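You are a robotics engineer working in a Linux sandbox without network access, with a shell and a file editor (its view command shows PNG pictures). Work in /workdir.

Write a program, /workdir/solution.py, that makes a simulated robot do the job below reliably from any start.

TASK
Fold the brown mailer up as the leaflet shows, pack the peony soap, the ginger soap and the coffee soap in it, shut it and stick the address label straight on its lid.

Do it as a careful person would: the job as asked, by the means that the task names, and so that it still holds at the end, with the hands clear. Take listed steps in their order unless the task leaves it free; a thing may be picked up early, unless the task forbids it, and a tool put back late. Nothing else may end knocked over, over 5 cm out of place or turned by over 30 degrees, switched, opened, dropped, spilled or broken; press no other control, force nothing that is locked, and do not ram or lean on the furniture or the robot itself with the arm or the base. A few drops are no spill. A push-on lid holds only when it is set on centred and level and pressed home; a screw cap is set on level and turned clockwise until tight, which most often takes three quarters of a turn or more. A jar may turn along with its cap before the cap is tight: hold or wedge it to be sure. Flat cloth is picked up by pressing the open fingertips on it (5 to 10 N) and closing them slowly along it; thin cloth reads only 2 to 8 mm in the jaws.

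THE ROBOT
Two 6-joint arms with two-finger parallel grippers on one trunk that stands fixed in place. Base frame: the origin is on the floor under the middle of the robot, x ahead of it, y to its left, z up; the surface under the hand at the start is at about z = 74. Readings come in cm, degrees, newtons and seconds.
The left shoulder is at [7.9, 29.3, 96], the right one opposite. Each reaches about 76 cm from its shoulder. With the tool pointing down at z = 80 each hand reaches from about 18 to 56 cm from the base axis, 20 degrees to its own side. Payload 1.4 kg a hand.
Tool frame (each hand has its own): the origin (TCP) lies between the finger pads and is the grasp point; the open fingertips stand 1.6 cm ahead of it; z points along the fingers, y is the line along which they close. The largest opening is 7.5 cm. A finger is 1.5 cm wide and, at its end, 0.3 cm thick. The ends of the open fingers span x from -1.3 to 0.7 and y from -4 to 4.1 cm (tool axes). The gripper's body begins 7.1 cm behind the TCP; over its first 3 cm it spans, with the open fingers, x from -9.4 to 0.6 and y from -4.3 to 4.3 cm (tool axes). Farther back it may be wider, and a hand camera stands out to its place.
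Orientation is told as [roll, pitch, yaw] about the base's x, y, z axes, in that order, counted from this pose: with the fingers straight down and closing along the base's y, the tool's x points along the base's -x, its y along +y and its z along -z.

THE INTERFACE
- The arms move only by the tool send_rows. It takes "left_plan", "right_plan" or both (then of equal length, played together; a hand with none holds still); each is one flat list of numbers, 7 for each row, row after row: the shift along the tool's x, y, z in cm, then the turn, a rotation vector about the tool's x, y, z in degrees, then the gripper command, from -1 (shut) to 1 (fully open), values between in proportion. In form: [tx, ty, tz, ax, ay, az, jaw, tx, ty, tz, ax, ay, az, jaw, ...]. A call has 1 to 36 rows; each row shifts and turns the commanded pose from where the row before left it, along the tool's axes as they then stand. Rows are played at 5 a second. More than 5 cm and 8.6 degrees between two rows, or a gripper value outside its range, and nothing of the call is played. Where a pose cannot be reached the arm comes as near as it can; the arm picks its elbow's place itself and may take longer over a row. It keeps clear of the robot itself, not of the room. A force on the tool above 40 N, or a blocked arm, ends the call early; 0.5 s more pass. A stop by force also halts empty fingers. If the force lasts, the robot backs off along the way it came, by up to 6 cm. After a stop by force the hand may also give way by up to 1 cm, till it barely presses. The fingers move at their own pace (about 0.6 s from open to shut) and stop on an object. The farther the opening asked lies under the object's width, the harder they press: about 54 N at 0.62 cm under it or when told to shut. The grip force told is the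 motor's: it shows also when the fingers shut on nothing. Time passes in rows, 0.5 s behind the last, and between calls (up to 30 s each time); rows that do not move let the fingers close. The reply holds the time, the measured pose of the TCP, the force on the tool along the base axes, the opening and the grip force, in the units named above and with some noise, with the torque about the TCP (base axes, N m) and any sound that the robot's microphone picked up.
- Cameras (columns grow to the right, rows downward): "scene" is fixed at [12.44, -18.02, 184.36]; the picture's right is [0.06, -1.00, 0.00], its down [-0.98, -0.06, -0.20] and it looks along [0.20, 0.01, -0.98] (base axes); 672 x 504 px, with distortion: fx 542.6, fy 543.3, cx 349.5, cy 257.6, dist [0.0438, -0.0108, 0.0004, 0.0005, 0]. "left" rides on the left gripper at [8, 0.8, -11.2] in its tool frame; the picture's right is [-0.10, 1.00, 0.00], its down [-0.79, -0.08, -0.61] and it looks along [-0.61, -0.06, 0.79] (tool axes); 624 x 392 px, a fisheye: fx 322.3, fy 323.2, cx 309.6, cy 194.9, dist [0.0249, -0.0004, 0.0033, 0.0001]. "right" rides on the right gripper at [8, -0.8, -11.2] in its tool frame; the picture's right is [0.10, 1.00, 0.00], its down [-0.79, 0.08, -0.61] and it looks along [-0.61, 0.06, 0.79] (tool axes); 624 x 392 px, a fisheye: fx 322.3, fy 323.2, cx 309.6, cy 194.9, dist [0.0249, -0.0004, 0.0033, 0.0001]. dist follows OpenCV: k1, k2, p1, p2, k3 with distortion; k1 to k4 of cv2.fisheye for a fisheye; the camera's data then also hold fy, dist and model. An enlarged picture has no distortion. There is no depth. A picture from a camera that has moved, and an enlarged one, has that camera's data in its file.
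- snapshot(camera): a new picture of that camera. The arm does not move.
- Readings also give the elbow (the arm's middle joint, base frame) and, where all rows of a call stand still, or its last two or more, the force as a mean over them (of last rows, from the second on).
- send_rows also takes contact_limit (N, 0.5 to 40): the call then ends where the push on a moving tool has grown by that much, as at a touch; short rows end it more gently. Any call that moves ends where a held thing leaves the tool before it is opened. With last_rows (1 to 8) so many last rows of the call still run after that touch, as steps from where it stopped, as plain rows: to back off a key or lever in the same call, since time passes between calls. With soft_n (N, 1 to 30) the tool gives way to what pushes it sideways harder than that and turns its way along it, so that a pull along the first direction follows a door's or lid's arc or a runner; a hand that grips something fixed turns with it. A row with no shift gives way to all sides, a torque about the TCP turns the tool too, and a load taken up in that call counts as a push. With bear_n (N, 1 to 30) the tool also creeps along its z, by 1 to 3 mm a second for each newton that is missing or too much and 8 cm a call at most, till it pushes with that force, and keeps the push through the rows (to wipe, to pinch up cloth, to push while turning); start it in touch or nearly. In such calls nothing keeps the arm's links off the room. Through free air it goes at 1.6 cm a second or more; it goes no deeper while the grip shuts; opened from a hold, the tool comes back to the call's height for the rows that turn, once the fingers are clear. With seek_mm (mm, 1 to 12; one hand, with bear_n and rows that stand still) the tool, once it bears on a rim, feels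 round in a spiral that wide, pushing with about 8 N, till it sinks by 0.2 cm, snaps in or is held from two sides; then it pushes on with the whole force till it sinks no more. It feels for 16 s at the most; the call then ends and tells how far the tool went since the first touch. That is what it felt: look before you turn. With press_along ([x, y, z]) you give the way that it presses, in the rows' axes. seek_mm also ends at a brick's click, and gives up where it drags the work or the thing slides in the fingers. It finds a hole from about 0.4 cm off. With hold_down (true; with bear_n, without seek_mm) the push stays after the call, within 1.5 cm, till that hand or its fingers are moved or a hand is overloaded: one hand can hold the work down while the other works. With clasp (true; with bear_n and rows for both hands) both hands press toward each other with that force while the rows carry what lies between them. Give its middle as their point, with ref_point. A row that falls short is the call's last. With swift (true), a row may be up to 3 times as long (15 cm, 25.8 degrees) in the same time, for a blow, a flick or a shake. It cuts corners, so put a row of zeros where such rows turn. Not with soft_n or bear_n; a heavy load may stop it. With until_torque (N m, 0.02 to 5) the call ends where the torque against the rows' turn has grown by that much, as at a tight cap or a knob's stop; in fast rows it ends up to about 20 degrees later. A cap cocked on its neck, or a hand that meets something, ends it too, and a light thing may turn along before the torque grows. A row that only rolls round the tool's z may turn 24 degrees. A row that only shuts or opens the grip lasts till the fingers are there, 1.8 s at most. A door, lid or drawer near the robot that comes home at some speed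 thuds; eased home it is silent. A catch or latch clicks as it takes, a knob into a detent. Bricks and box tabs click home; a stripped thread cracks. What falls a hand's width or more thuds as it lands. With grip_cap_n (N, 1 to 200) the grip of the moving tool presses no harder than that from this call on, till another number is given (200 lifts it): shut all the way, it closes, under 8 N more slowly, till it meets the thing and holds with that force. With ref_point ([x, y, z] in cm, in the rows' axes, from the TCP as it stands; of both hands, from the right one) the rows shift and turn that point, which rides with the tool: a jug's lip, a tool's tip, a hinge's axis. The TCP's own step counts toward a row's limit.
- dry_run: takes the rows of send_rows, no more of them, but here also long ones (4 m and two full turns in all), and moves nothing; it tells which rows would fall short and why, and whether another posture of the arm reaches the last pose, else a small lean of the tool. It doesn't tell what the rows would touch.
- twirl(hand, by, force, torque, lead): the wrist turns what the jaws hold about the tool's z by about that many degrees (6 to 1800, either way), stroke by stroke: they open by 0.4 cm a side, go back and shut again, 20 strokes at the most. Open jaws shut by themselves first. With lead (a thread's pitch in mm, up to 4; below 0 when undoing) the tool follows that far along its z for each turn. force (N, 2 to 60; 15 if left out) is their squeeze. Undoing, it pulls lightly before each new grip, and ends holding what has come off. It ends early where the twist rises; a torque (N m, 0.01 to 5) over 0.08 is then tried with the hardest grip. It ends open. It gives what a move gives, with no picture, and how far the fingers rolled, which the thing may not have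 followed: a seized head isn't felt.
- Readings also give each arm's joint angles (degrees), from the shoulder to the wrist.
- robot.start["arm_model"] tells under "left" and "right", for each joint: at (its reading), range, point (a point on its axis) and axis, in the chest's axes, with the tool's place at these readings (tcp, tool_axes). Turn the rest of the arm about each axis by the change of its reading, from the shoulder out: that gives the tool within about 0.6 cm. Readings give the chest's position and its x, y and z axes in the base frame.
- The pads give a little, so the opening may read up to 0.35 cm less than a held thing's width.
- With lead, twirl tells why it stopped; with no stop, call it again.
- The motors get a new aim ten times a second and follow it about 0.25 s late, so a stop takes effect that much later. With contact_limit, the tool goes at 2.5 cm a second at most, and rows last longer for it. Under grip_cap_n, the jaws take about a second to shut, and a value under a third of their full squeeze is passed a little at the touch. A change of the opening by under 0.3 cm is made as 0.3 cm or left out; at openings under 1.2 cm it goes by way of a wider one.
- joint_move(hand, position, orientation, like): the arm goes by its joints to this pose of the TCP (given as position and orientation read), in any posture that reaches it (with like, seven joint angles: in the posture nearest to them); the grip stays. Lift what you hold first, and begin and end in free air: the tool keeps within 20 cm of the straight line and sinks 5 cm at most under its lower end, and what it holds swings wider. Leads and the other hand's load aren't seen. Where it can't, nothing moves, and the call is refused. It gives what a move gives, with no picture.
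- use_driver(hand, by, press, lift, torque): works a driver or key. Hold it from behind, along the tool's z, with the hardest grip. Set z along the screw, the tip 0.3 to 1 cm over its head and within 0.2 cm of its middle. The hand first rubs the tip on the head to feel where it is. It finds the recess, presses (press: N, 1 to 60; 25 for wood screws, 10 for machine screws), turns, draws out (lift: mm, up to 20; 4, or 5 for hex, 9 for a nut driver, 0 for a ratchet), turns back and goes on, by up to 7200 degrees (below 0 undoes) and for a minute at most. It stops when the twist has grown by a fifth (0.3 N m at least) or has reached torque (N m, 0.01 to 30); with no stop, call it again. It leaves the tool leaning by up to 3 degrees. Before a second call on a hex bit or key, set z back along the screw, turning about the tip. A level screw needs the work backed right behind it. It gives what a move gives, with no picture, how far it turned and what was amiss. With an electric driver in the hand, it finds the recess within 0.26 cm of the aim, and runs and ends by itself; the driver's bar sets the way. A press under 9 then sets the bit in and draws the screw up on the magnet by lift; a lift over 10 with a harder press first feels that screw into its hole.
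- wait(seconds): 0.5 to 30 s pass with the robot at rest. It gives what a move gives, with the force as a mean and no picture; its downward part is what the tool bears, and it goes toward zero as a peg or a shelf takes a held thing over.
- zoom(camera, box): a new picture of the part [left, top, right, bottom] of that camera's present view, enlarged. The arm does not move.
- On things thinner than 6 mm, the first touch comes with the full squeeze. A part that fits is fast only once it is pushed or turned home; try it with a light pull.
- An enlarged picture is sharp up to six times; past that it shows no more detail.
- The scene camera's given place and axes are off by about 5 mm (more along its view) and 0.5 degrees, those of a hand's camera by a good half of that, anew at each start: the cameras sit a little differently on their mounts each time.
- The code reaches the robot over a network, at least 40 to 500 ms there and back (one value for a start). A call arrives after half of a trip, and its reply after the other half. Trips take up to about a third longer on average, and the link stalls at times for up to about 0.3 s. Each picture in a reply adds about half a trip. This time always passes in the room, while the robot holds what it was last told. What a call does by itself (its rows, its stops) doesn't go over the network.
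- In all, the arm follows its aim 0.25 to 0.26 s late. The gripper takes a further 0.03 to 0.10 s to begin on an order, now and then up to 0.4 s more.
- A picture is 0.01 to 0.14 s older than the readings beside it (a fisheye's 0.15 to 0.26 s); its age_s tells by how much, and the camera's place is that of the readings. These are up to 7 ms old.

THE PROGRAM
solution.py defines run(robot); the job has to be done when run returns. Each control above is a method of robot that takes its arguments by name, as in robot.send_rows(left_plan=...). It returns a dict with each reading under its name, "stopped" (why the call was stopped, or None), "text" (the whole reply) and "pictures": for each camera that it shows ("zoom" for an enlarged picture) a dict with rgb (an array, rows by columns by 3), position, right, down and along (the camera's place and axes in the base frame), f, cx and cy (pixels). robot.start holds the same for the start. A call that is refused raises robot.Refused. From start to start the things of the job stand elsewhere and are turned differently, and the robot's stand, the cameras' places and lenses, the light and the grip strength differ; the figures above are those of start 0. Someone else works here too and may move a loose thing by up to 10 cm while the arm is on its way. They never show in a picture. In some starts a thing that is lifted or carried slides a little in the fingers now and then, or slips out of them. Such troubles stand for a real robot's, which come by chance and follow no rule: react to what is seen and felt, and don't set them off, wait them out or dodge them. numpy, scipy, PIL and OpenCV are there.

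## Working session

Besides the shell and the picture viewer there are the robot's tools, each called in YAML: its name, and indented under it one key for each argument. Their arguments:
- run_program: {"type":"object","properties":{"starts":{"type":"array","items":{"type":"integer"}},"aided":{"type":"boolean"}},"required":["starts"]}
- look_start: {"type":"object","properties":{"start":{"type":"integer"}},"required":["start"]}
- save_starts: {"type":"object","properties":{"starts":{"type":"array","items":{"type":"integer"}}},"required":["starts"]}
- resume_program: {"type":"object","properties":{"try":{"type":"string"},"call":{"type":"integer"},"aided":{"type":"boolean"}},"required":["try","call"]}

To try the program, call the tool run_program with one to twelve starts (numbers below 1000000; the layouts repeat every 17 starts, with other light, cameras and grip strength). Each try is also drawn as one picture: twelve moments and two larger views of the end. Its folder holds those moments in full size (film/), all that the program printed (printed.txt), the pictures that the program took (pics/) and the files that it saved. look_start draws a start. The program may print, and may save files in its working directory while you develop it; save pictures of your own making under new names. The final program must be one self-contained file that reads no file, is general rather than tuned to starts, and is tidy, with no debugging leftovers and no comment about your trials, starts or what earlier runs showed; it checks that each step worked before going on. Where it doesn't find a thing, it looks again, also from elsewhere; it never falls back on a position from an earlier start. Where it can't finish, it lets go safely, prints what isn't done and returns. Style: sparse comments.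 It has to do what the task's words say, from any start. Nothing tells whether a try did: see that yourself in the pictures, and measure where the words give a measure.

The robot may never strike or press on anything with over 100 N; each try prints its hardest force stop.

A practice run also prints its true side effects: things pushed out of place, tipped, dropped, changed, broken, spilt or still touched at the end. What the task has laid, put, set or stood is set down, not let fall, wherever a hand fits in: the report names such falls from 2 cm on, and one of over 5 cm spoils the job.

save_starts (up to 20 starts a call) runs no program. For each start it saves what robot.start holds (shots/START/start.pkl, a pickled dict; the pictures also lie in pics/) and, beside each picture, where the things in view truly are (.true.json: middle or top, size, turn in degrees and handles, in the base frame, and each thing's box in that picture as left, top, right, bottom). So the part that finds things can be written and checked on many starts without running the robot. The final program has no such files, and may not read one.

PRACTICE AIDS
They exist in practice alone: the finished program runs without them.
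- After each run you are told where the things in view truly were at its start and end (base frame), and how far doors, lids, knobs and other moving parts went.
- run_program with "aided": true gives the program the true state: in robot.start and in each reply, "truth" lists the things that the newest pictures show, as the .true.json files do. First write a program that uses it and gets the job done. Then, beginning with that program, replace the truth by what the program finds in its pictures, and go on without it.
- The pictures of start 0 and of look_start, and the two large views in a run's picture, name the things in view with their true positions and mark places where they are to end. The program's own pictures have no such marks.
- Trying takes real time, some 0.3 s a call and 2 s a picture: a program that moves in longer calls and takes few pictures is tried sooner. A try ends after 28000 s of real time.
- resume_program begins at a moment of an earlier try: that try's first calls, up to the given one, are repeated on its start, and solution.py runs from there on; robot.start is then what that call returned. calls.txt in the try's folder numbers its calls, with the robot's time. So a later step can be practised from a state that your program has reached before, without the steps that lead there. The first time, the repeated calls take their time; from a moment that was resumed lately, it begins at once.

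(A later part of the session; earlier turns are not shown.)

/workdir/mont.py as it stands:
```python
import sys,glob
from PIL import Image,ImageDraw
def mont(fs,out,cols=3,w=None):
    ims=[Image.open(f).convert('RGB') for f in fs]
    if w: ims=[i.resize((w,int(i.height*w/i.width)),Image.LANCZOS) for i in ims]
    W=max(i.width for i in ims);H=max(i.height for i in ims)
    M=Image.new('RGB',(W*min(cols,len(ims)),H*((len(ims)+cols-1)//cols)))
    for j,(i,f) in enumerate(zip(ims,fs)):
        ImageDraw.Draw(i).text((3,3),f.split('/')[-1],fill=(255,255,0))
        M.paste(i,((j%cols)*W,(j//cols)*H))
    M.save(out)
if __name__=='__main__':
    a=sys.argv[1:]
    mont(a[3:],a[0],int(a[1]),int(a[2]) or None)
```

```bash
cd /workdir && cat src/a_geom.py src/d_mailer.py
```

```text
import re

import cv2
import numpy as np
from scipy import ndimage, optimize, spatial
from scipy.spatial.transform import Rotation

HANDS = ("left", "right")
SIDE = {"left": 1.0, "right": -1.0}
OTHER = {"left": "right", "right": "left"}
TOOL_DOWN = np.diag([-1.0, 1.0, -1.0])
EX, EY, EZ = np.eye(3)
TABLE = 74.0
OPEN = 7.5


class Failed(Exception):
    pass


def vec(*a):
    return np.array(a, float)


def norm(v):
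    return np.linalg.norm(v, axis=-1)


def unit(v):
    v = np.asarray(v, float)
    return v / np.maximum(norm(v), 1e-12)[..., None]


def dot(a, b):
    return np.sum(a * b, axis=-1)


def sin(a):
    return np.sin(np.radians(a))


def cos(a):
    return np.cos(np.radians(a))


def atan2(y, x):
    return np.degrees(np.arctan2(y, x))


def wrap(a, period=360.0):
    return (a + period / 2) % period - period / 2


def from_rotvec(v):
    return cv2.Rodrigues(np.radians(np.asarray(v, float)))[0]


def rot(axis, angle):
    return from_rotvec(unit(axis) * angle)


def rotvec(R):
    return Rotation.from_matrix(R).as_rotvec(degrees=True)


def pose(p=(0, 0, 0), R=None):
    T = np.eye(4)
    T[:3, 3] = p
    if R is not None:
        T[:3, :3] = R
    return T


def inv(T):
    return pose(-T[:3, :3].T @ T[:3, 3], T[:3, :3].T)


def apply(T, P):
    return np.asarray(P, float) @ T[:3, :3].T + T[:3, 3]


def turn_about(point, axis, angle):
    R = rot(axis, angle)
    return pose(point - R @ np.asarray(point, float), R)


def shifted(T, d):
    return pose(T[:3, 3] + d, T[:3, :3])


def nudged(T, twist):
    """T shifted and turned about its own origin, along the base axes."""
    return pose(T[:3, 3] + twist[:3], from_rotvec(twist[3:]) @ T[:3, :3])


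def twist_between(A, B):
    return np.r_[B[:3, 3] - A[:3, 3], rotvec(B[:3, :3] @ A[:3, :3].T)]


def blend(A, B, s):
    return nudged(A, s * twist_between(A, B))


def gap(A, B):
    return norm(twist_between(A, B).reshape(2, 3))


def heading(T):
    return atan2(T[1, 0], T[0, 0])


def on_table(x, y, turn):
    """The frame of one place on the table, or of many."""
    T = np.zeros(np.shape(x) + (4, 4)) + pose(TABLE * EZ)
    T[..., 0, 0] = T[..., 1, 1] = cos(turn)
    T[..., 1, 0], T[..., 0, 1], T[..., 0, 3], T[..., 1, 3] = sin(turn), -sin(turn), x, y
    return T


def spot_of(T):
    return vec(T[0, 3], T[1, 3], heading(T))


def spots(*ranges):
    """All combinations of the values in some ranges, each given as (first, last, step)."""
    axes = [np.arange(first, last + 1e-6, step) for first, last, step in ranges]
    return np.stack(np.meshgrid(*axes, indexing="ij"), -1).reshape(-1, len(ranges))


def spots_round(spot, far, step, turn, turn_step):
    return spot + spots((-far, far, step), (-far, far, step), (-turn, turn, turn_step))


def laid_at(where, points):
    """Points of a thing, for each of many spots (x, y, turn) that it may lie at."""
    T = on_table(*np.moveaxis(where, -1, 0))
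    return np.asarray(points, float) @ np.swapaxes(T[..., :3, :3], -1, -2) + T[..., None, :3, 3]


# The blank in its own frame (cm): origin under the middle of the base, x toward the lid, y to the left.
CARD = 0.28
HALF_X, HALF_Y, WALL = 5.9, 10.8, 6.75
LID_X, TUCK_X, TUCK_END = 12.65, 24.15, 30.3
TOP_Y, INNER_Y, INNER_END = 17.65, 18.35, 24.82
EAR_Y, EAR_END, WING_Y, WING_END = 10.5, 15.95, 9.73, 15.57


def blank_panels():
    """name: (parent, point on the crease, crease axis, outline)."""
    def both(half):
        return half + [(x, -y) for x, y in half[::-1]]

    notch = [(-12.63 + 1.07 * sin(a), 1.07 * cos(a)) for a in (0, 25, 50, 77)]
    panels = {
        "base": (None, None, None, both([(-HALF_X, HALF_Y), (HALF_X, HALF_Y)])),
        "front": ("base", (-HALF_X, 0), EY, both([(-HALF_X, EAR_Y), (-12.63, EAR_Y)] + notch)),
        "back": ("base", (HALF_X, 0), -EY, both([(HALF_X, EAR_Y), (LID_X, EAR_Y)])),
        "lid": ("back", (LID_X, 0), -EY, both([(LID_X, WING_Y), (TUCK_X, WING_Y)])),
        "tuck": ("lid", (TUCK_X, 0), -EY,
                 both([(TUCK_X, 9.22), (28.1, 9.22), (28.95, 9.05), (29.65, 8.58), (30.13, 7.87), (TUCK_END, 7.0)])),
    }
    ear = [(6.17, EAR_Y), (6.17, 15.55), (6.57, EAR_END), (10.85, EAR_END), (12.22, 13.5), (12.42, EAR_Y)]
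    wing = [(12.95, WING_Y), (13.1, 10.75), (13.55, 11.8), (14.2, 12.7), (15.1, 13.65), (16.3, 14.6),
            (17.8, WING_END), (21.4, WING_END), (23.45, WING_Y)]
    for hand, s in SIDE.items():
        def side(points):
            return [(x, s * y) for x, y in points]

        def strip(y0, x0, y1, x1):
            return side([(-x0, y0), (x0, y0), (x1, y1), (-x1, y1)])

        panels[hand + " outer"] = ("base", (0, s * HALF_Y), s * EX, strip(HALF_Y, 6.02, TOP_Y, 6.02))
        panels[hand + " top"] = (hand + " outer", (0, s * TOP_Y), s * EX, strip(TOP_Y, 5.62, INNER_Y, 5.6))
        panels[hand + " inner"] = (hand + " top", (0, s * INNER_Y), s * EX, strip(INNER_Y, 5.6, INNER_END, 5.33))
        panels[hand + " front ear"] = ("front", (0, s * EAR_Y), s * EX, side([(-x, y) for x, y in ear]))
        panels[hand + " back ear"] = ("back", (0, s * EAR_Y), s * EX, side(ear))
        panels[hand + " wing"] = ("lid", (0, s * WING_Y), s * EX, side(wing))
    return panels


PANELS = blank_panels()
NAMES = list(PANELS)
CREASES = NAMES[1:]


def fold(angles):
    """For each panel, the map from flat coordinates to the folded mailer's."""
    frames = {"base": np.eye(4)}
    for name in CREASES:
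        parent, point, axis, _ = PANELS[name]
        frames[name] = frames[parent] @ turn_about(vec(*point, CARD / 2), axis, angles.get(name, 0.0))
    return frames


def moved_by(name):
    return [] if name == "base" else [name] + moved_by(PANELS[name][0])


def sides_of(outline):
    """Start, end and outward normal of each side of a polygon."""
    a = np.array(outline, float)
    b = np.roll(a, -1, axis=0)
    t = unit(b - a) * np.sign(np.sum(a[:, 0] * b[:, 1] - a[:, 1] * b[:, 0]))
    return a, b, np.column_stack([t[:, 1], -t[:, 0]])


def panel_bounds():
    """Each panel's convex outline as rows of (normal, distance)."""
    bounds = np.tile(vec(0, 0, 1), (len(NAMES), 12, 1))
    for k, name in enumerate(NAMES):
        a, _, n = sides_of(cv2.convexHull(np.float32(PANELS[name][3]))[:, 0])
        bounds[k, :len(a)] = np.column_stack([n, dot(a, n)])
    return bounds


BOUNDS = panel_bounds()


def depth_in(points):
    """How far flat points (..., panel, 2) lie inside their panels."""
    return np.min(BOUNDS[..., 2] - dot(points[..., None, :], BOUNDS[..., :2]), axis=-1)


def edge_samples(step=0.7):
    """Points along all panel outlines: panel, place, outward normal, and the panel across a crease or -1."""
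    rows = []
    for k, name in enumerate(NAMES):
        for a, b, n in zip(*sides_of(PANELS[name][3])):
            count = max(1, int(norm(b - a) / step))
            for s in (np.arange(count) + 0.5) / count:
                p = a + s * (b - a)
                across = np.flatnonzero(depth_in(np.tile(p + 0.05 * n, (len(NAMES), 1))) > 0)
                rows.append((k, *p, 0, *n, 0, across[0] if len(across) else -1))
    rows = np.array(rows)
    return rows[:, 0].astype(int), rows[:, 1:4], rows[:, 4:7], rows[:, 7].astype(int)


EDGE_PANEL, EDGE_POINT, EDGE_NORMAL, EDGE_ACROSS = edge_samples()
CARRIES = np.array([[c in moved_by(name) for c in CREASES] for name in NAMES], float)


def edge_points(angles, outward=0.0):
    """Points along the panels' edges, for the mailer in a given shape."""
    F = np.array(list(fold(angles).values()))[EDGE_PANEL]
    return dot(F[:, :3, :3], (EDGE_POINT + outward * EDGE_NORMAL)[:, None]) + F[:, :3, 3]


def hits(frames, eye, points):
    """For each ray from eye through a point and each panel: where it meets it, in units of the point's range."""
    back = np.array([inv(F) for F in frames])
    origin = back[:, :3, :3] @ eye + back[:, :3, 3]
    ray = np.einsum("kij,nj->nki", back[:, :3, :3], points - eye)
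    t = (CARD / 2 - origin[:, 2]) / np.where(np.abs(ray[..., 2]) < 1e-9, 1e-9, ray[..., 2])
    inside = depth_in(origin[:, :2] + t[..., None] * ray[..., :2]) > 0
    return np.where(inside & (t > 0), t, np.inf)


def box_corners(x, y, z):
    return np.array([(a, b, c) for a in x for b in y for c in z], float)


def hand_parts(hand, opening):
    """The hand as convex pieces in its tool frame."""
    finger = [(1.6, -0.4, 0.25), (0.0, -1.4, 0.45), (-1.7, -3.0, 0.7), (-5.5, -6.8, 2.3), (-7.1, -7.6, 2.3)]
    parts = []
    for s in (1, -1):
        rings = [box_corners((x, 0.65), (s * opening / 2, s * (opening / 2 + thick)), (z,)) for z, x, thick in finger]
        parts += [np.vstack(rings[:3]), np.vstack(rings[2:])]
    y = 0.8 * SIDE[hand]
    return parts + [box_corners((-9.4, 0.6), (-4.3, 4.3), (-7.1, -10.1)),
                    box_corners((-7.6, -1.2), (-3.2, 3.2), (-10.1, -20.0)),
                    np.vstack([box_corners((-1.5,), (-1.2, 1.2), (-11, -14)), box_corners((9,), (y - 1, y + 1), (-13, -15))]),
                    box_corners((6.3, 11.5), (y - 2.2, y + 2.2), (-10.2, -15.5))]


def hand_points(hand, opening):
    """Points spread over the hand, in its tool frame."""
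    points = np.vstack([(part + (part[:, None] - part) * s).reshape(-1, 3)
                        for part in hand_parts(hand, opening) for s in (0, 1 / 3)])
    points = points[np.argsort(-norm(points - (-2, 0, -9)))]
    return points[np.unique(np.round(points / 2.2), axis=0, return_index=True)[1]]
```

```bash
cd /workdir && cat src/h_job.py src/i_move.py
```

```text
def facing(along, closing):
    """Tool axes for fingers that point along one direction and close along another."""
    z = unit(along)
    y = unit(closing - z * dot(z, np.asarray(closing, float)))
    return np.column_stack([np.cross(y, z), y, z])


def tilted(yaw=0.0, lean=0.0, toward=0.0):
    """Tool axes: fingers down, turned by yaw, then leant so that they point toward a compass direction."""
    return rot(rot(EZ, toward) @ -EY, lean) @ rot(EZ, yaw) @ TOOL_DOWN


def tip_of(T, opening, finger):
    """Where a fingertip (1 or -1 along the tool's y, 0 for the middle) is."""
    return apply(T, (0.3, finger * (opening / 2 + 0.12) if finger else 0, 1.6))


def touch(place, R, opening=None, finger=0, force=(0, 0, 0), torque=(0, 0, 0)):
    """The step that puts a fingertip at a place."""
    tip = tip_of(np.eye(4), opening, finger)
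    return Step(pose(np.asarray(place, float) - R @ tip, R), opening, force, tip, torque)


def lifted(step, by, opening=None):
    return Step(shifted(step.T, by), step.opening if opening is None else opening)


def backed(step, by, opening=None):
    return lifted(step, -by * step.T[:3, 2], opening)


def both(path):
    return dict.fromkeys(HANDS, path)


def sweep(start, end, step=10):
    return np.linspace(start, end, int(np.ceil(abs(end - start) / step)) + 1)


def own(hand, name):
    """A panel's name, given its name in the mirror image that the hand's steps are written in."""
    return re.sub("left|right", lambda m: hand if m.group() == "left" else OTHER[hand], name)


PARK = touch((2, 16, 13), tilted(-80, 22, -85), OPEN)
OVERSEE = touch((-3, 17, 12), tilted(-30, 27, -40), OPEN)
REST = touch((33, 34, 95), tilted(-20, 10, 0), OPEN)
SURVEY = [touch((32, 19, 97), tilted(-30, 10, 0), OPEN), touch((42, 30, 94), tilted(-85, 26, 0), OPEN),
          touch((42, 35, 95), tilted(0, 14, 0), OPEN), touch((40, 45, 93), tilted(-70, 28, 35), OPEN),
          touch((47, 25, 96), tilted(-40, 30, 0), OPEN), touch((30, 38, 95), tilted(-50, 8, 0), OPEN)]
SOAP_SPOTS = spots((18, 76, 1.2), (-14, 56, 1.2), (0, 165, 15))
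LABEL_SPOTS = spots((22, 64, 1.5), (-54, -8, 1.5), (-60, 60, 10))
SOAPS = ("peony", "ginger", "coffee")
EASY = 14.0


class Job:
    """What is known of the things on the table, and the means to look and move in the mailer's frame.

    Steps in that frame are written for the left hand and mirrored for the right.
    """

    def __init__(self, robot):
        self.robot = robot
        self.arms = Arms(robot)
        self.track = Tracker(self.arms)
        self.room = self.label = None
        self.soaps, self.locked, self.packed, self.shifts = {}, [], [], []
        self.shut = self.labelled = False

    @property
    def place(self):
        return self.track.place

    @property
    def angles(self):
        return self.track.angles

    def picture(self, hand):
        return View(hand, self.robot.snapshot(camera=hand)["pictures"][hand], self.arms)

    def look(self, *hands, shapes=()):
        """Brings the mailer's estimate up to date. Returns False where it lay somewhere else than expected."""
        self.views = [self.picture(hand) for hand in hands]
        spot = spot_of(self.place)
        where = spots_round(spot, 12, 1.5, 24, 4)
        scores = mailer_scores(self.views, self.place, self.angles, where)
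        near = scores[np.all(np.abs(where - spot) < (2, 2, 5), axis=1)].max()
        stayed = near > 0.65 * scores.max() or scores.max() < 0.15
        if not stayed:
            self.track.place = on_table(*where[np.argmax(scores)])
            self.track.may_have_moved(1.5, 4)
        self.found = self.track.fit(self.views, shapes)
        S(self, 'seek %.2f %.2f' % (near, scores.max()), [])
        return stayed

    def measure(self, hand, name, angles):
        self.look(hand, shapes=[{name: a} for a in angles])
        return self.angles[name]

    def move(self, paths, **options):
        paths = {h: [step.mirrored(SIDE[h]) for step in as_steps(p)] for h, p in paths.items()}
        return self.arms.move(paths, self.place, **options)

    def local(self, hand, step):
        """A step in the base frame as it is written in the mailer's."""
        return step.placed(inv(self.place)).mirrored(SIDE[hand])

    def at(self, hand):
        return self.local(hand, Step(self.arms[hand].at)).T

    def step(self, hand):
        return self.local(hand, self.arms[hand].step)

    def angles_for(self, hand):
        """The creases' angles as they are in the mirror image that the hand's steps are written in."""
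        return {name: self.angles[own(hand, name)] for name in CREASES}

    def travel(self, goals, height=9.5):
        """Moves hands over the mailer, with the fingertips at least this high on the way."""
        paths = {}
        for hand, goal in goals.items():
            here = Step(self.at(hand), self.arms[hand].step.opening)
            if np.any(gap(self.step(hand).T, goal.T) > (0.3, 1)) or here.opening != goal.opening:
                paths[hand] = [lifted(s, EZ * max(0, height + 1.6 - s.T[2, 3])) for s in (here, goal)] + [goal]
        if paths:
            self.move(paths, rest=2)

    def rest(self, *hands):
        self.travel({h: self.local(h, REST.mirrored(SIDE[h])) for h in hands})

    def margin(self, hand, path):
        return min(self.arms[hand].margin(self.place @ step.mirrored(SIDE[hand]).T) for step in as_steps(path))

    def ease(self, keys, where, blocks=()):
        """How much hand poses have to spare, for each of many spots of their frame: in degrees of joint travel,
        with a centimetre of room counted as five degrees."""
        frames, least = on_table(*where.T), np.full(len(where), EASY)
        keys = [(hand, step.mirrored(SIDE[hand])) for hand, step in keys]
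        for hand, step in keys:
            least = np.minimum(least, self.arms[hand].margin(frames @ step.T))
        for hand, step in keys:
            live = least > -15
            points = laid_at(where[live], apply(step.T, hand_points(hand, step.opening)))
            palm = laid_at(where[live], apply(step.T, hand_parts(hand, 0)[4]))
            spare = 5 * np.minimum(self.room.clearance(points, blocks), palm[..., 0].min(axis=1) - 18.4)
            for tip in (tip_of(step.T, step.opening, finger) for finger in (1, -1)):
                if tip[2] < 0.55:
                    inset = self.room.inset(laid_at(where[live], [tip])[:, 0])
                    spare = np.minimum(spare, 5 * np.maximum(inset, -inset - 1.5))
            least[live] = np.minimum(least[live], spare)
        return least


def sight_soaps(job, views, kinds):
    """Notes where the wanted soaps lie, each from the picture that shows it best."""
    seen = [find_soaps(view, view.without(job.place, job.angles), SOAP_SPOTS) for view in views]
    for kind in kinds:
        fits = [found[kind] for found in seen if kind in found]
        if fits:
            job.soaps[kind] = max(fits, key=lambda fit: fit[0])[1]


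def sight_label(view, where):
    """The label's pose on its feeder and how well it fits."""
    spot, score = find_label(view, where)
    T, share = fit_label(view, shifted(on_table(*spot), LABEL_Z * EZ), vec(2, 2, 0.5, 1.5, 1.5, 8))
    return T, score * share


def survey(job):
    """Looks the table over till the blank, the soaps and the label are found."""
    job.arms.move({h: shifted(job.arms[h].goal, 2 * EZ) for h in HANDS})
    views, placed, labels = [], False, []
    for k, step in enumerate(SURVEY):
        job.arms.move({h: step.mirrored(SIDE[h]) for h in HANDS}, rest=3)
        views += [job.picture(h) for h in HANDS]
        if k < 2:
            continue
        if not placed:
            spot, score = find_blank(views)
            if score < 0.4:
                continue
            placed, job.track.place = True, on_table(*spot)
            for hand in HANDS:
                job.track.fit_mount(hand, [view for view in views if view.source == hand])
            job.found = job.track.fit(views)
        fresh = views[2 * len(labels):]
        sight_soaps(job, fresh[::2], [kind for kind in SOAPS if kind not in job.soaps])
        labels += [sight_label(view, LABEL_SPOTS) for view in fresh[1::2]]
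        job.label, fit = max(labels, key=lambda label: label[1])
        if len(job.soaps) == len(SOAPS) and fit > 0.33:
            job.room = Room(views, job.place, job.soaps.values(), job.label)
            return
    raise Failed("the blank, the label or a soap was not found")


def calibrate(job):
    """Looks at the blank from close by in several postures, to learn the arms' errors."""
    for yaw, lean, *tip in ((-80, 15, 0, 17, 12), (-20, 10, -1, 14, 11), (-110, 30, 2, 13, 10), (-60, 20, 1, 16, 12)):
        job.travel(both(touch(tip, tilted(yaw, lean, -60), OPEN)))
        job.look(*HANDS)


PLACES = spots((33, 48, 1.5), (-8, 24, 2), (-25, 25, 5))
BASE_CORNERS = box_corners((-HALF_X, HALF_X), (-HALF_Y, HALF_Y), (0,))


def outline(shape):
    return edge_points(shape)[::5]


class Task:
    """A part of the job. It can be done in several ways; keys are the hand poses that a way depends on."""

    shape, ways, tries, movable = {}, [None], 4, True
    soap = mapped = None

    def ease(self, job, where):
        """For each way and each spot of the mailer, how much there is to spare."""
        room = np.minimum(job.room.clearance(laid_at(where, outline(self.shape))) + 0.5,
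                          job.room.inset(laid_at(where, BASE_CORNERS)).min(axis=1))
        return np.minimum([job.ease(self.keys(way), where) for way in self.ways], 6 * room)

    def way(self, job, spot):
        return self.ways[np.argmax(self.ease(job, spot[None])[:, 0])]


def soaps_covered(job, shape, where):
    """How many soaps would be in the way, for each spot of the mailer."""
    points = laid_at(where, np.vstack([outline(shape), (0, HALF_Y + 1 if shape else INNER_END + 2, 0)]))
    return np.sum([soap_block(spot).distance(points).min(axis=1) < 1.8 for spot in job.soaps.values()], axis=0)


def plan(job, tasks):
    """A spot for the mailer for each task, with room to spare and few moves. The first is None if it can stay."""
    here = spot_of(job.place)
    where = np.vstack([here, PLACES])
    apart = norm((where[:, None] - where) * (1, 1, 0.3))
    cost, onward, covered = np.zeros(len(where)), [], {}
    for task in tasks[::-1]:
        if len(task.shape) not in covered:
            covered[len(task.shape)] = 7 * soaps_covered(job, task.shape, where)
        moving = np.where(apart > 0, 9 + 0.15 * apart if task.movable else np.inf, 0)
        moving = moving + covered[len(task.shape)] * ((apart > 0) | (task is tasks[0]))
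        if task.mapped is None:
            task.mapped = task.ease(job, PLACES).max(axis=0)
        ease = np.r_[task.ease(job, here[None]).max(), task.mapped]
        cost = cost + 0.12 * (EASY - ease) ** 2 + 8 * np.maximum(0, 4 - ease) + 0.02 * norm((where - (39, 1, 0)) * (1, 1, 0.5))
        total = cost + moving
        cost = total.min(axis=1)
        onward.append(total.argmin(axis=1))
    chosen = [0]
    for step in onward[::-1]:
        chosen.append(step[chosen[-1]])
    return where[chosen[1:]], chosen[1] != 0


def route_to(job, target):
    """Spots along a way for the mailer to a target, round whatever stands on the table."""
    start = spot_of(job.place)
    vias = spots((-9, 9, 3), (-9, 9, 3), (0, 1, 0.125))
    vias = vias * (1, 1, 0) + start + (target - start) * np.column_stack([0.5 + 0 * vias[:, :2], vias[:, 2]])
    s = np.linspace(0, 1, 13)[:, None, None]
    routes = np.swapaxes(np.vstack([start + s * (vias - start), vias + s[1:] * (target - vias)]), 0, 1)
    spare = np.minimum(job.room.clearance(laid_at(routes, outline(job.angles))),
                       job.room.inset(laid_at(routes, BASE_CORNERS)).min(axis=-1) + 2)
    lacking = np.maximum(0, np.minimum(2.5, np.linspace(spare[0, 0], spare[0, -1], spare.shape[1])) - spare)
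    steps = norm(np.diff(routes, axis=1) * (1, 1, 0.35))
    return routes[np.argmin(steps.sum(axis=1) + 0.5 * (steps ** 2).sum(axis=1) + 3 * (lacking ** 2).sum(axis=1))]


def slide_blank(job, route):
    """Slides the blank under two fingertips, as far along a route as they can take it in one stroke."""
    handles = [(0, 14), (0, -14), (1, 8), (1, -8)]
    flat = max(job.angles.values()) < 8
    if flat:
        handles += [(0, 21), (0, -21), (0, 0), (-9, 7), (-9, -7), (9, 12), (9, -12), (18, 7), (18, -7), (18, 0), (26, 0)]
    tips = laid_at(route, [(*handle, CARD) for handle in handles])
    strokes = {}
    for hand in HANDS:
        strokes[hand] = []
        for k in range(len(handles)):
            options = []
            for lean in (10, 19, 30)[:2 + flat]:
                R = tilted(0, lean, -50)
                where = tips[:, k] * (1, 1, 0)
                ease = np.minimum(job.ease([(hand, touch(0.6 * EZ, R, 0))], where), 5 * job.room.inset(where))
                options.append((np.minimum.accumulate(ease), R))
            strokes[hand].append(max(options, key=lambda option: option[0].clip(0, 8).sum()))

    def reach(pair):
        a, b = pair
        ease = np.minimum(strokes["left"][a][0], strokes["right"][b][0])
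        return np.sum(np.minimum.accumulate(np.minimum(ease, 5 * (tips[:, a, 1] - tips[:, b, 1] - 19))) > 5)

    pair = max(np.ndindex(len(handles), len(handles)), key=reach)
    count, pair = reach(pair), dict(zip(HANDS, pair))
    if count < 2:
        raise Failed("the blank lies out of reach")

    def pressing(hand, n, force=(0, 0, 0)):
        return touch(tips[n, pair[hand]], Step(pose(R=strokes[hand][pair[hand]][1])).mirrored(SIDE[hand]).T[:3, :3], 0, force=force)

    job.travel({h: job.local(h, lifted(pressing(h, 0), 9 * EZ, OPEN)) for h in HANDS})
    before = job.place
    if not job.look(*HANDS) or norm(job.place[:3, 3] - before[:3, 3]) > 2:
        return
    tips = apply(job.place @ inv(before), tips[:1]) * np.linspace(1, 0, len(tips))[:, None, None] \
        + tips - tips[:1] * np.linspace(1, 0, len(tips))[:, None, None]
    job.arms.move({h: [lifted(pressing(h, 0), z * EZ) for z in (4, 1.2)] for h in HANDS}, speed=12, rest=1)
    job.arms.move({h: [pressing(h, 0), pressing(h, 0, -5 * EZ)] for h in HANDS}, speed=4, rest=1)
    held = [apply(inv(job.place) @ job.arms[h].at, (0.3, 0, 1.6)) for h in HANDS]
    marks = np.unique(np.r_[np.arange(0, count, 3), count - 1])
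    job.arms.move({h: [pressing(h, b, 2.3 * unit(tips[b, pair[h]] - tips[a, pair[h]]) - 5 * EZ) for a, b in zip(marks, marks[1:])]
                   for h in HANDS}, speed=7, rest=2)
    S(job, 'slid', HANDS)
    ends = [apply(job.arms[h].at, (0.3, 0, 1.6)) for h in HANDS]
    turn = atan2(*(ends[0] - ends[1])[1::-1]) - atan2(*(held[0] - held[1])[1::-1])
    job.track.place = on_table(*(np.mean(ends, axis=0) - rot(EZ, turn) @ np.mean(held, axis=0))[:2], turn)
    job.arms.move({h: [Step(job.arms[h].at, 0), Step(shifted(job.arms[h].at, 3 * EZ), 0),
                       Step(shifted(job.arms[h].at, 10 * EZ), OPEN)] for h in HANDS}, speed=14, rest=2)
    job.track.may_have_moved(1, 4)
    job.look(*HANDS)


def at_side(y, z, tilt, lean, opening, force=(0, 0)):
    """The step with the inner fingertip at a place in the box's cross-section."""
    return touch((0.3 + (lean - 12) / 16, y, z), rot(EX, -tilt) @ tilted(0, lean, 0), opening, -1, (0, *force))


def astride_side(z, opening, press=0.0):
    """The step with a side wall between the fingers, leant so far that the palm reaches the wall's top."""
    return Step(at_side(10.5 - opening / 2, z, 0, 46, opening).T, opening, -press * EZ, (0.4, 0, -7))


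def take_wall(job, hand):
    """Grips a locked side wall. Returns whether it is between the fingers."""
    job.travel({hand: astride_side(9.5, 4.5)})
    job.move({hand: [astride_side(6, 3.5), astride_side(2.6, 2.8)]}, speed=10, rest=1)
    job.arms.grip({hand: 0})
    S(job, 'wall', [hand])
    return job.arms[hand].width > 0.45


def let_go(job, hands, opening=3.5, by=8 * EZ):
    steps = {h: Step(job.at(h), opening) for h in hands}
    job.move({h: [job.step(h).toward(Step(step.T, job.step(h).opening), x) for x in (0.4, 0.8, 1, 1)]
              + [step, step, lifted(step, by)] for h, step in steps.items()}, speed=14)


def oversee(job, moved=(0.6, 2), shapes=()):
    job.travel(both(OVERSEE))
    job.track.may_have_moved(*moved)
    return job.look(*HANDS, shapes=shapes)


def carry_box(job, route):
    """Slides the box along a route by a locked side wall."""
    hand = job.locked[0]
    if take_wall(job, hand):
        grasp = inv(job.place) @ job.arms[hand].at
        job.arms.move({hand: [on_table(*spot) @ grasp for spot in route[6::6]]}, speed=10, spin=20, rest=2)
        job.track.place = on_table(*spot_of(job.arms[hand].at @ inv(grasp)))
    let_go(job, [hand])
    oversee(job, (1, 3))
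```

```bash
cd /workdir && python3 mont.py /tmp/m.png 3 620 runs/077_start1/g_scene.png runs/077_start1/g_left.png runs/077_start1/g_right.png runs/077_start1/t1_scene.png runs/077_start1/t1_left.png runs/077_start1/t1_right.png runs/077_start1/t3_scene.png runs/077_start1/t3_left.png runs/077_start1/t3_right.png
```

```text
(no output)
```

View /tmp/m.png

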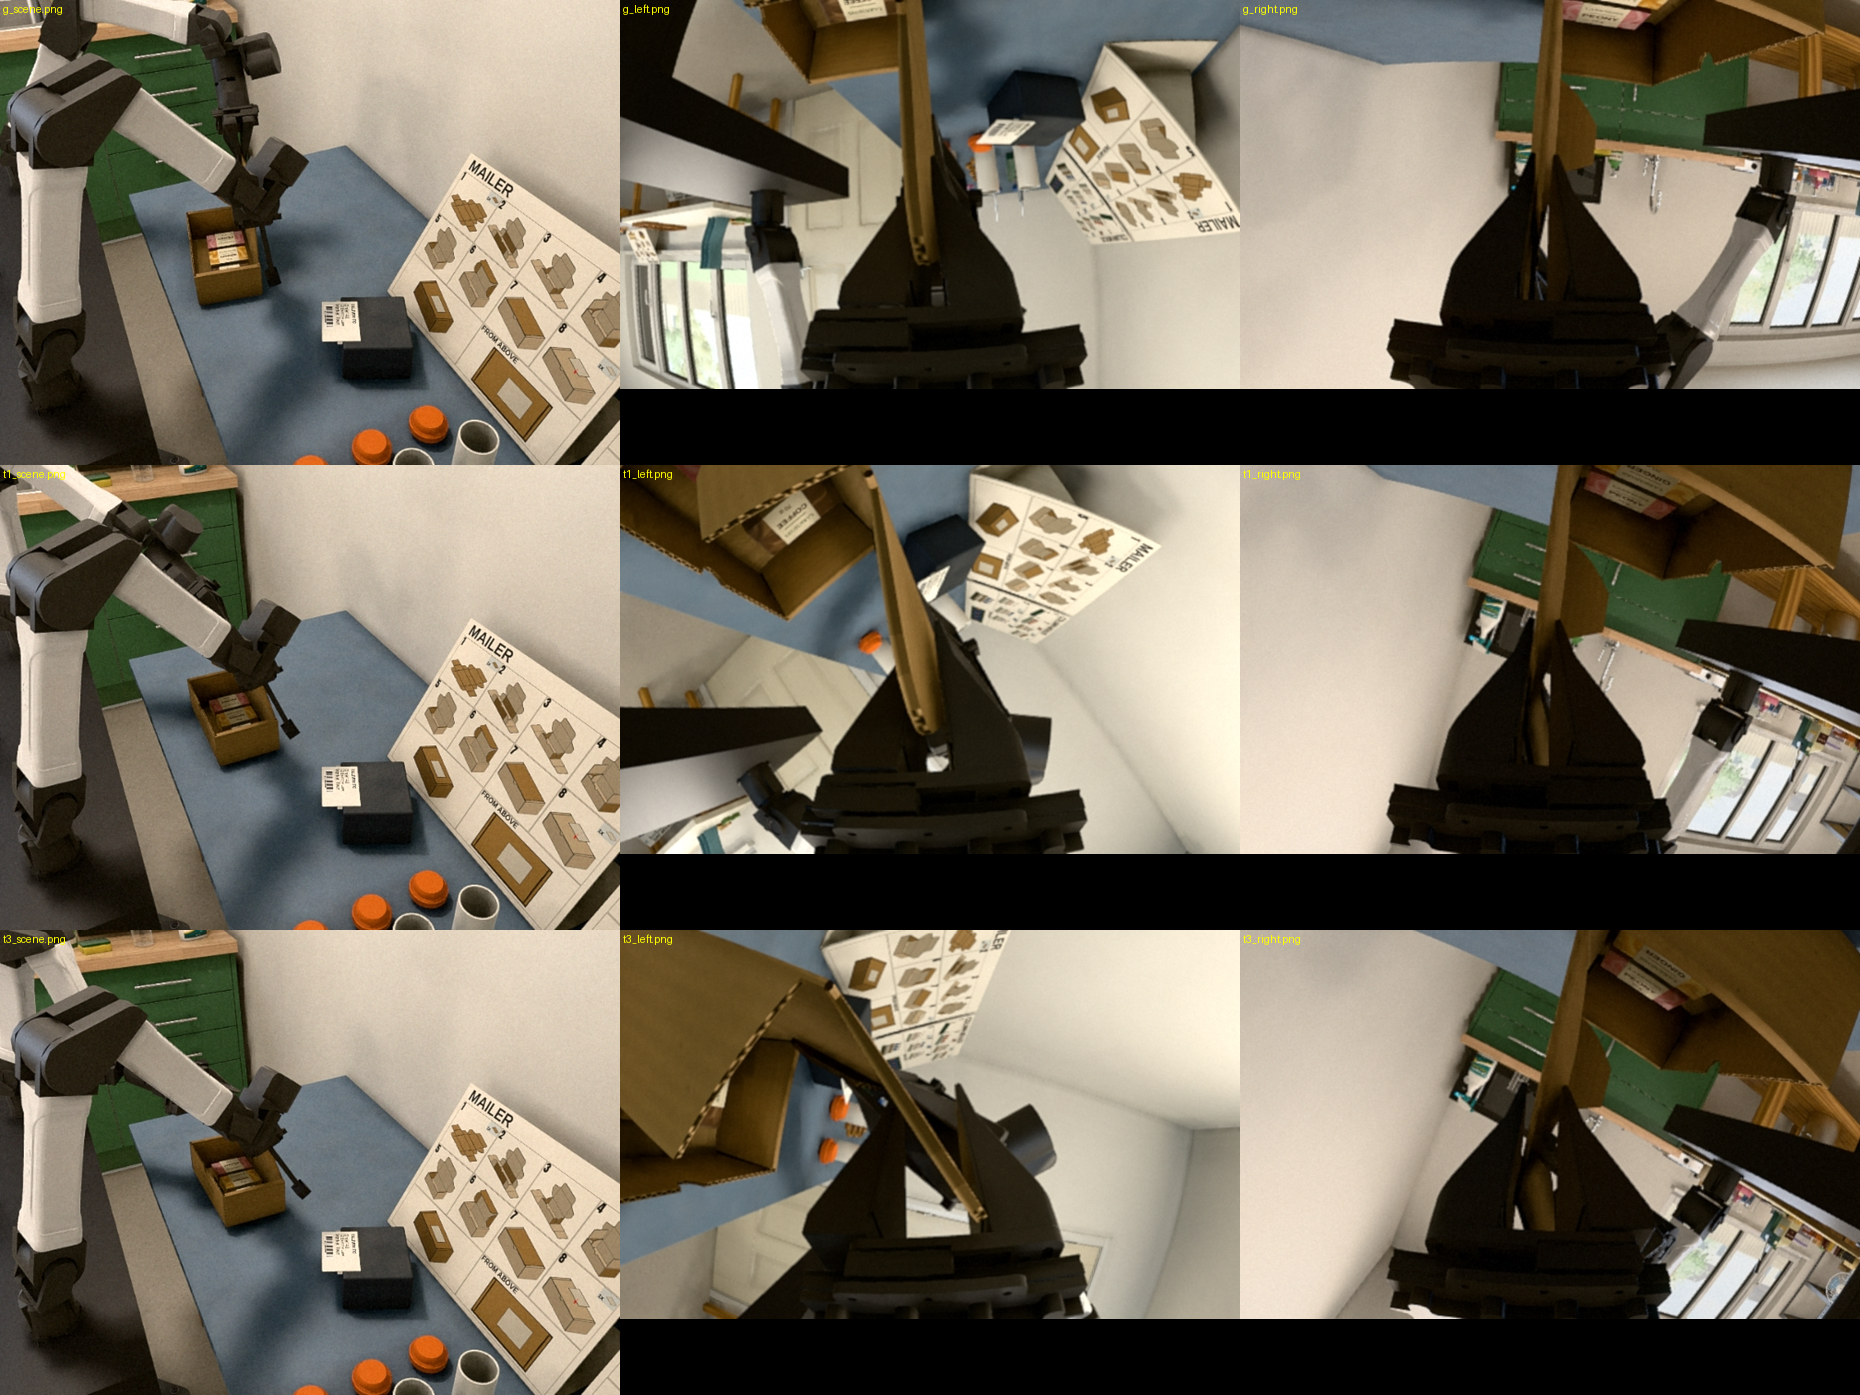

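```bash
cd /workdir && python3 mont.py /tmp/m.png 3 620 runs/076_start4/a_left.png runs/076_start4/b_left.png runs/076_start4/c0_left.png runs/076_start4/c1_left.png runs/076_start4/c2_left.png runs/076_start4/c3_left.png; cat src/j_soap.py src/m_label.py
```

```text
SLOTS = {"peony": 5.75, "ginger": 0.0, "coffee": -5.75}
PACKING = [(0, 30), (0.8, 36), (-1.2, 22), (-1.8, 17), (1.5, 42)]
SKEWS = [(0, 0)] + [(a * roll, b * yaw) for roll, yaw in ((10, 14), (13, 22)) for a in (1, -1) for b in (1, -1)]
GATE = vec(-1, 28, 9)


def on_soap(grasp, opening=6.8, up=0.0, back=0.0):
    """The step that has a soap's width between the fingers, in the soap's own frame."""
    offset, lean, turn, roll, yaw = grasp
    R = rot(EZ, turn + yaw) @ rot(EX, roll) @ tilted(0, lean, 0)
    return backed(touch((offset * cos(turn), 0, max(0.75, 0.4 + 3.4 * sin(abs(roll))) + up), R, opening), back)


def soap_ease(job, kind, grasp, where):
    """How much there is to spare in taking or leaving a soap at each of some spots."""
    blocks = [soap_block(spot) for other, spot in job.soaps.items() if other != kind]
    keys = [("left", step) for step in (on_soap(grasp), on_soap(grasp, 6.8, 2.5, 4), on_soap(grasp, 5, 8))]
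    return job.ease(keys, where, blocks + box_blocks(job.place) * bool(job.locked))


def best_grasp(job, kind, grasps):
    """The plainest of some grasps that goes well for a soap where it lies, and how well."""
    eases = [soap_ease(job, kind, grasp, job.soaps[kind][None])[0] - 0.3 * abs(grasp[3]) for grasp in grasps]
    return grasps[np.argmax(eases)], max(eases)


def packing_grasps():
    return [(offset, lean, turn, 0, 0) for offset, lean in PACKING for turn in (0, 180)]


def round_the_lid(job, step):
    """The way between the gate beside the box and a step over the table, for a hand that must pass the upright lid."""
    high = lifted(step, EZ * max(0, 10.5 - step.T[2, 3]))
    return [lifted(high, EY * max(0, GATE[1] - high.T[1, 3])), high]


def go_left(job, step):
    """Takes the left hand to a step given in the base frame."""
    goal = job.local("left", step)
    if job.locked:
        here = Step(job.at("left"), OPEN)
        near = norm(here.T[:2, 3] - goal.T[:2, 3]) < 6 and gap(here.T, goal.T)[1] < 30
        job.move({"left": ([] if near else round_the_lid(job, here)[::-1] + round_the_lid(job, goal)) + [goal]}, rest=3)
    else:
        job.travel({"left": goal}, 7.5)


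def search_soap(job, kind):
    """Looks for a soap all over the table. Returns whether it was found."""
    job.soaps.pop(kind, None)
    job.rest("right")
    for step in SURVEY[1:] + SURVEY[:1]:
        go_left(job, step)
        sight_soaps(job, [job.picture("left")], [other for other in SOAPS if other not in job.packed])
        if kind in job.soaps:
            return True
    return False


def take_soap(job, kind, grasp):
    """Picks a soap up. Returns False if it is to be tried anew."""
    spot = job.soaps[kind]
    go_left(job, on_soap(grasp, OPEN, 2.5, 5).placed(on_table(*spot)))
    view = job.picture("left")
    found = find_soaps(view, view.without(job.place, job.angles), spots_round(spot, 13.2, 1.2, 90, 15))
    if kind not in found:
        if not search_soap(job, kind):
            raise Failed(f"the {kind} soap was not found")
        return False
    change = found[kind][1] - spot
    change[2] = wrap(change[2], 180)
    job.soaps[kind] = spot = spot + change
    S(job, f'{kind} {grasp} {change} {found[kind][0]:.2f}', [])
    if norm(change[:2]) > 2.5 or abs(change[2]) > 15:
        return False
    frame = on_table(*spot)
    job.arms.move({"left": on_soap(grasp, up=2.2)}, frame, speed=10, rest=1)
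    job.arms.settle("left")
    job.arms.move({"left": [on_soap(grasp, up=z) for z in (1.4, 0.8, 0.4, 0.15, 0)]}, frame, rest=1)
    job.arms.grip({"left": 0}, grip_cap_n=30)
    S(job, 'soap', ['left'])
    if holds_soap(job):
        return True
    job.arms.move({"left": [on_soap(grasp, OPEN)] * 3 + [on_soap(grasp, OPEN, 6)]}, frame, speed=10, grip_cap_n=200)
    return False


def holds_soap(job):
    return 3.9 < job.arms["left"].width < 5.9


def storage(job, kind, grasp, busy):
    """The best spot to lay a soap at, away from busy points and easy to pack from, and how good it is."""
    room = job.room
    where = spots((room.front + 4, 66, 2), (14, room.left - 3, 2), (-60, 60, 15)) + (0, 0, grasp[2])
    rim = laid_at(where, np.vstack([*border(SOAP, 0, 1), EZ]))
    taken = np.vstack([busy, apply(job.place, edge_points(job.angles))])
    spare = np.min([spatial.KDTree(taken[:, :2]).query(rim[..., :2])[0].min(axis=1) - 1, room.inset(rim).min(axis=1) + 0.5,
                    room.clearance(rim, [soap_block(spot) for other, spot in job.soaps.items() if other != kind])], axis=0)
    where, spare = where[spare >= min(0.3, spare.max())], spare[spare >= min(0.3, spare.max())]
    score = np.minimum(5 * spare, soap_ease(job, kind, grasp, where))
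    score = np.minimum(score, np.max([soap_ease(job, kind, g, where) for g in packing_grasps()], axis=0))
    best = np.argmax(score - 0.06 * norm(where[:, :2] - job.soaps[kind][:2]) - 0.02 * np.abs(wrap(where[:, 2], 180)))
    return where[best], score[best]


def move_soap(job, kind, *choices):
    """Lays a soap where it is clear of the first set of busy points that leaves it a place. Returns whether there is one."""
    grasps = [(0, lean, turn, *skew) for skew in SKEWS for lean in (15, 28, 4, 41, -8) for turn in (0, 180)]
    grasp = best_grasp(job, kind, grasps)[0]
    for busy in choices:
        spot, score = storage(job, kind, grasp, busy)
        if score > 2.5:
            break
    else:
        return False
    job.rest("right")
    if not take_soap(job, kind, grasp):
        return True
    up = 8.5 if max(job.angles.values()) > 8 else 3
    job.arms.move({"left": [on_soap(grasp, 0, up).placed(on_table(*s)) for s in (job.soaps[kind], spot)]}, speed=14, rest=1)
    job.arms.move({"left": [on_soap(grasp, 0, z) for z in (1.2, 0.6, 0.2, -0.1, -0.3)]}, on_table(*spot), speed=9, rest=1)
    kept = holds_soap(job)
    S(job, f'laid {spot} {score:.0f}', ['left'])
    job.arms.move({"left": [on_soap(grasp)] * 3 + [on_soap(grasp, up=6)]}, on_table(*spot), speed=12, grip_cap_n=200)
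    job.soaps[kind] = spot
    job.shifts.append(kind)
    if not kept and not search_soap(job, kind):
        raise Failed(f"the {kind} soap slipped and was not found")
    return True


def busy_points(job, tasks, places, route):
    """Low points of the mailer and the hands in the work to come."""
    points = [laid_at(route, edge_points(job.angles)[::2]).reshape(-1, 3)]
    if job.locked:
        points.append(laid_at(route, apply(astride_side(2, 3).T, hand_points("left", 3))).reshape(-1, 3))
    for task, spot in zip(tasks, places):
        points.append(laid_at(spot, edge_points(task.shape)))
        for hand, step in task.keys(task.way(job, spot)):
            points.append(laid_at(spot, apply(step.mirrored(SIDE[hand]).T, hand_points(hand, step.opening))))
    points = np.vstack(points)
    return points[points[:, 2] < TABLE + SOAP[2] + 1]


def make_room(job, tasks):
    """Moves soaps and the mailer till the first of the tasks can be done."""
    for _ in range(20):
        places, moving = plan(job, tasks)
        route = route_to(job, places[0]) if moving else places[:1]
        now, ahead = (busy_points(job, tasks[:n], places, route) for n in (1, len(tasks)))
        flat = max(job.angles.values()) < 8
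        S(job, f'plan {np.unique(places, axis=0).round(1).tolist() if moving else ""}', [])
        for kind in sorted(job.soaps, key=lambda kind: -job.soaps[kind][0]):
            near, later = (soap_block(job.soaps[kind]).distance(busy).min(initial=9) for busy in (now, ahead))
            awkward = (flat or tasks[0].soap == kind) and best_grasp(job, kind, packing_grasps())[1] < 4
            if near < 1.0 and job.shifts.count(kind) < 4 and move_soap(job, kind, ahead, now):
                break
            if (awkward or flat and later < 0.5) and job.shifts.count(kind) < 2 and move_soap(job, kind, ahead):
                break
        else:
            if not moving:
                return
            (carry_box if job.locked else slide_blank)(job, route)
    raise Failed("no room could be made for the work")


def count_bands(job, view):
    """How many soaps' paper bands the picture shows inside the box."""
    rgb = cv2.GaussianBlur(view.camera.rgb.astype(np.float32), (0, 0), 1.5) + 15
    cells = spots((-5.4, 5.4, 0.3), (-9.6, 9.6, 0.3), (CARD + SOAP[2], CARD + SOAP[2], 1))
    return np.nansum(view.values(np.log(rgb[..., 0] / rgb[..., 1]), apply(job.place, cells)) < 0.14) * 0.09


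def in_slot(kind, grasp, opening=0.0, up=0.0):
    """The step that has a soap in its place in the box; the outer ones go in tilted, to keep the finger off the wall."""
    y = SLOTS[kind]
    tilt = 10 * np.sign(y)
    frame = pose((0.8, y, CARD + SOAP[1] / 2 * sin(abs(tilt)) + up), rot(EX, tilt))
    return on_soap((*grasp[:2], 0, 0, 0), opening).placed(frame)


BOX = {"front": 90, "back": 90, **{h + part: 90 for h in HANDS for part in (" outer", " top", " inner", " front ear", " back ear")}}


class Pack(Task):
    shape, tries = BOX, 7

    def __init__(self, kind):
        self.soap, self.trouble = kind, f"the {kind} soap is not packed"

    def keys(self, way):
        return [("left", in_slot(self.soap, grasp, 5.3, up)) for grasp in PACKING[:3] for up in (0, 8)]

    def done(self, job):
        return self.soap in job.packed

    def attempt(self, job, way):
        kind = self.soap
        job.travel({"right": lifted(OVERSEE, 5 * EY)})
        grasp = best_grasp(job, kind, packing_grasps())[0]
        if not take_soap(job, kind, grasp):
            return
        over = in_slot(kind, grasp, up=7.6)
        gate = lifted(in_slot("ginger", grasp), GATE - EZ)
        job.move({"left": round_the_lid(job, Step(job.at("left"), 0))[::-1] + [gate, lifted(over, 0.5 * EZ)]}, speed=16, rest=2)
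        job.look("right")
        if holds_soap(job):
            job.move({"left": [over, in_slot(kind, grasp, up=2.6)]}, speed=8, rest=1)
            job.arms.settle("left")
            job.move({"left": [in_slot(kind, grasp, up=z) for z in (1.6, 0.8, 0.3, 0, -0.3)]}, rest=1)
        S(job, 'slot', ['left'])
        kept = holds_soap(job)
        free = Step(job.step("left").T, 5.4)
        job.move({"left": [free] * 3 + [lifted(free, 2.2 * EZ), lifted(over, EZ, 5.4)]}, speed=10, grip_cap_n=200)
        job.travel({"left": touch((-2, 2, 11), tilted(0, 26, 0), OPEN)})
        job.look("left")
        S(job, f'bands {count_bands(job, job.views[0]):.0f}', [])
        if kept or not search_soap(job, kind):
            job.packed.append(kind)
            job.soaps.pop(kind, None)


ON_LID = pose((0, -1, 6.9))
SHUT = {**BOX, "lid": 90, "tuck": 90, "left wing": 90, "right wing": 90}


def on_label(back=0.0, opening=0.0, up=0.0):
    """The step that has the label's near left corner between the fingers, in the label's frame."""
    R = rot(EZ, 32) @ tilted(0, 66, -90)
    return touch(vec(-1.9, 2.3, up) - back * unit(R[:, 2] * (1, 1, 0)), R, opening)


def on_stuck_label(x, y, opening, force=0.0):
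    return touch((x, y, 0), tilted(90, 20, 90), opening, force=-force * EZ)


def take_label(job):
    """Peels the label off its feeder. Returns False where it is to be tried anew."""
    job.arms.move({"right": touch((34, -52, 100), tilted(20, 30, 0), OPEN)})
    job.arms.move({"left": [lifted(on_label(11, 3), vec(3, 10, 10)), on_label(6, 3, 4)]}, job.label, rest=3)
    for step, spread in ((on_label(3, 3, 1.4), vec(2, 2, 0.5, 1.5, 1.5, 8)), (on_label(0, 3), vec(1, 1, 0.5, 1.5, 1.5, 3))):
        T, share = fit_label(job.picture("left"), job.label, spread)
        S(job, f'label {twist_between(job.label, T)} {share:.2f}', [])
        if share < 0.4:
            return False
        job.label = T
        job.arms.move({"left": step}, job.label, speed=7, rest=2)
        job.arms.settle("left")
    job.arms.grip({"left": 0})
    job.arms.move({"left": [on_label(0, 0, 1), on_label(0.3, 0, 2.5), on_label(1, 0, 5)]}, job.label, speed=4)
    job.arms.move({"left": on_label(1, 0, 9)}, job.label, speed=8)
    return True


def stick_label(job):
    """Lays the label on the lid, far end first, and holds it down while the finger under it comes out."""
    frame = job.place @ ON_LID
    job.arms.move({"left": on_label(-1, 0, 9)}, frame, speed=15)
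    job.arms.move({"right": lifted(on_stuck_label(1, -9, 3.5), 9 * EZ)}, frame, rest=2)
    job.look("right")
    frame = job.place @ ON_LID
    arc = [on_label(-0.8 * (8.3 - np.sqrt(8.3 ** 2 - min(up, 4.3) ** 2)), 0, up) for up in (5.5, 4, 2.5, 1.5, 0.7)]
    job.arms.move({"left": arc[0]}, frame, speed=8, rest=1)
    job.arms.settle("left")
    job.arms.move({"left": arc}, frame, speed=3, rest=2)
    press = on_stuck_label(0.3, -2.5, 3.2, 6)
    job.arms.move({"right": [lifted(press, 3 * EZ), lifted(press, 0.7 * EZ)]}, frame, speed=8, rest=1)
    job.arms.move({"right": [lifted(press, 0), press]}, frame, rest=2)
    job.arms.move({"left": [on_label(0, 1.4, 1.3)] * 3 + [on_label(4, 1.4, 1.3)]}, frame, speed=3, rest=1)
    job.arms.move({"left": [on_label(7, 1.4, 6), lifted(on_label(10, OPEN, 12), 8 * EY)]}, frame, speed=14)
    dabs = [lifted(press, EZ)]
    for y in (-3.4, -0.8, 1.4, 3.4):
        dab = on_stuck_label(0, y, 3.8, 6)
        dabs += [lifted(dab, 1.3 * EZ), lifted(dab, 0), dab, dab, lifted(dab, 0), lifted(dab, 1.3 * EZ)]
    job.arms.move({"right": dabs + [lifted(dabs[-1], 4 * EZ)]}, frame, speed=6)


class Label(Task):
    shape, trouble, tries, movable = SHUT, "the label is not on the lid", 3, False

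    def keys(self, way):
        return [("left", on_label(0, 0, up).placed(ON_LID)) for up in (1.5, 9)] + [
            ("right", on_stuck_label(0, y, 3.8).placed(ON_LID).mirrored(-1)) for y in (-3.4, 3.4)]

    def ease(self, job, where):
        hand = np.vstack([apply(job.label @ step.T, hand_points("left", 3)) for step in (on_label(0, 3), on_label(3, 3, 1.4))])
        seen_from_box = np.einsum("nij,kj->nki", np.linalg.inv(on_table(*where.T))[:, :3], np.column_stack([hand, np.ones(len(hand))]))
        return np.minimum(super().ease(job, where), 8 * box_blocks(np.eye(4))[0].distance(seen_from_box).min(axis=1) + 2)

    def done(self, job):
        return job.labelled

    def attempt(self, job, way):
        if take_label(job):
            stick_label(job)
            oversee(job)
            job.labelled = True
```

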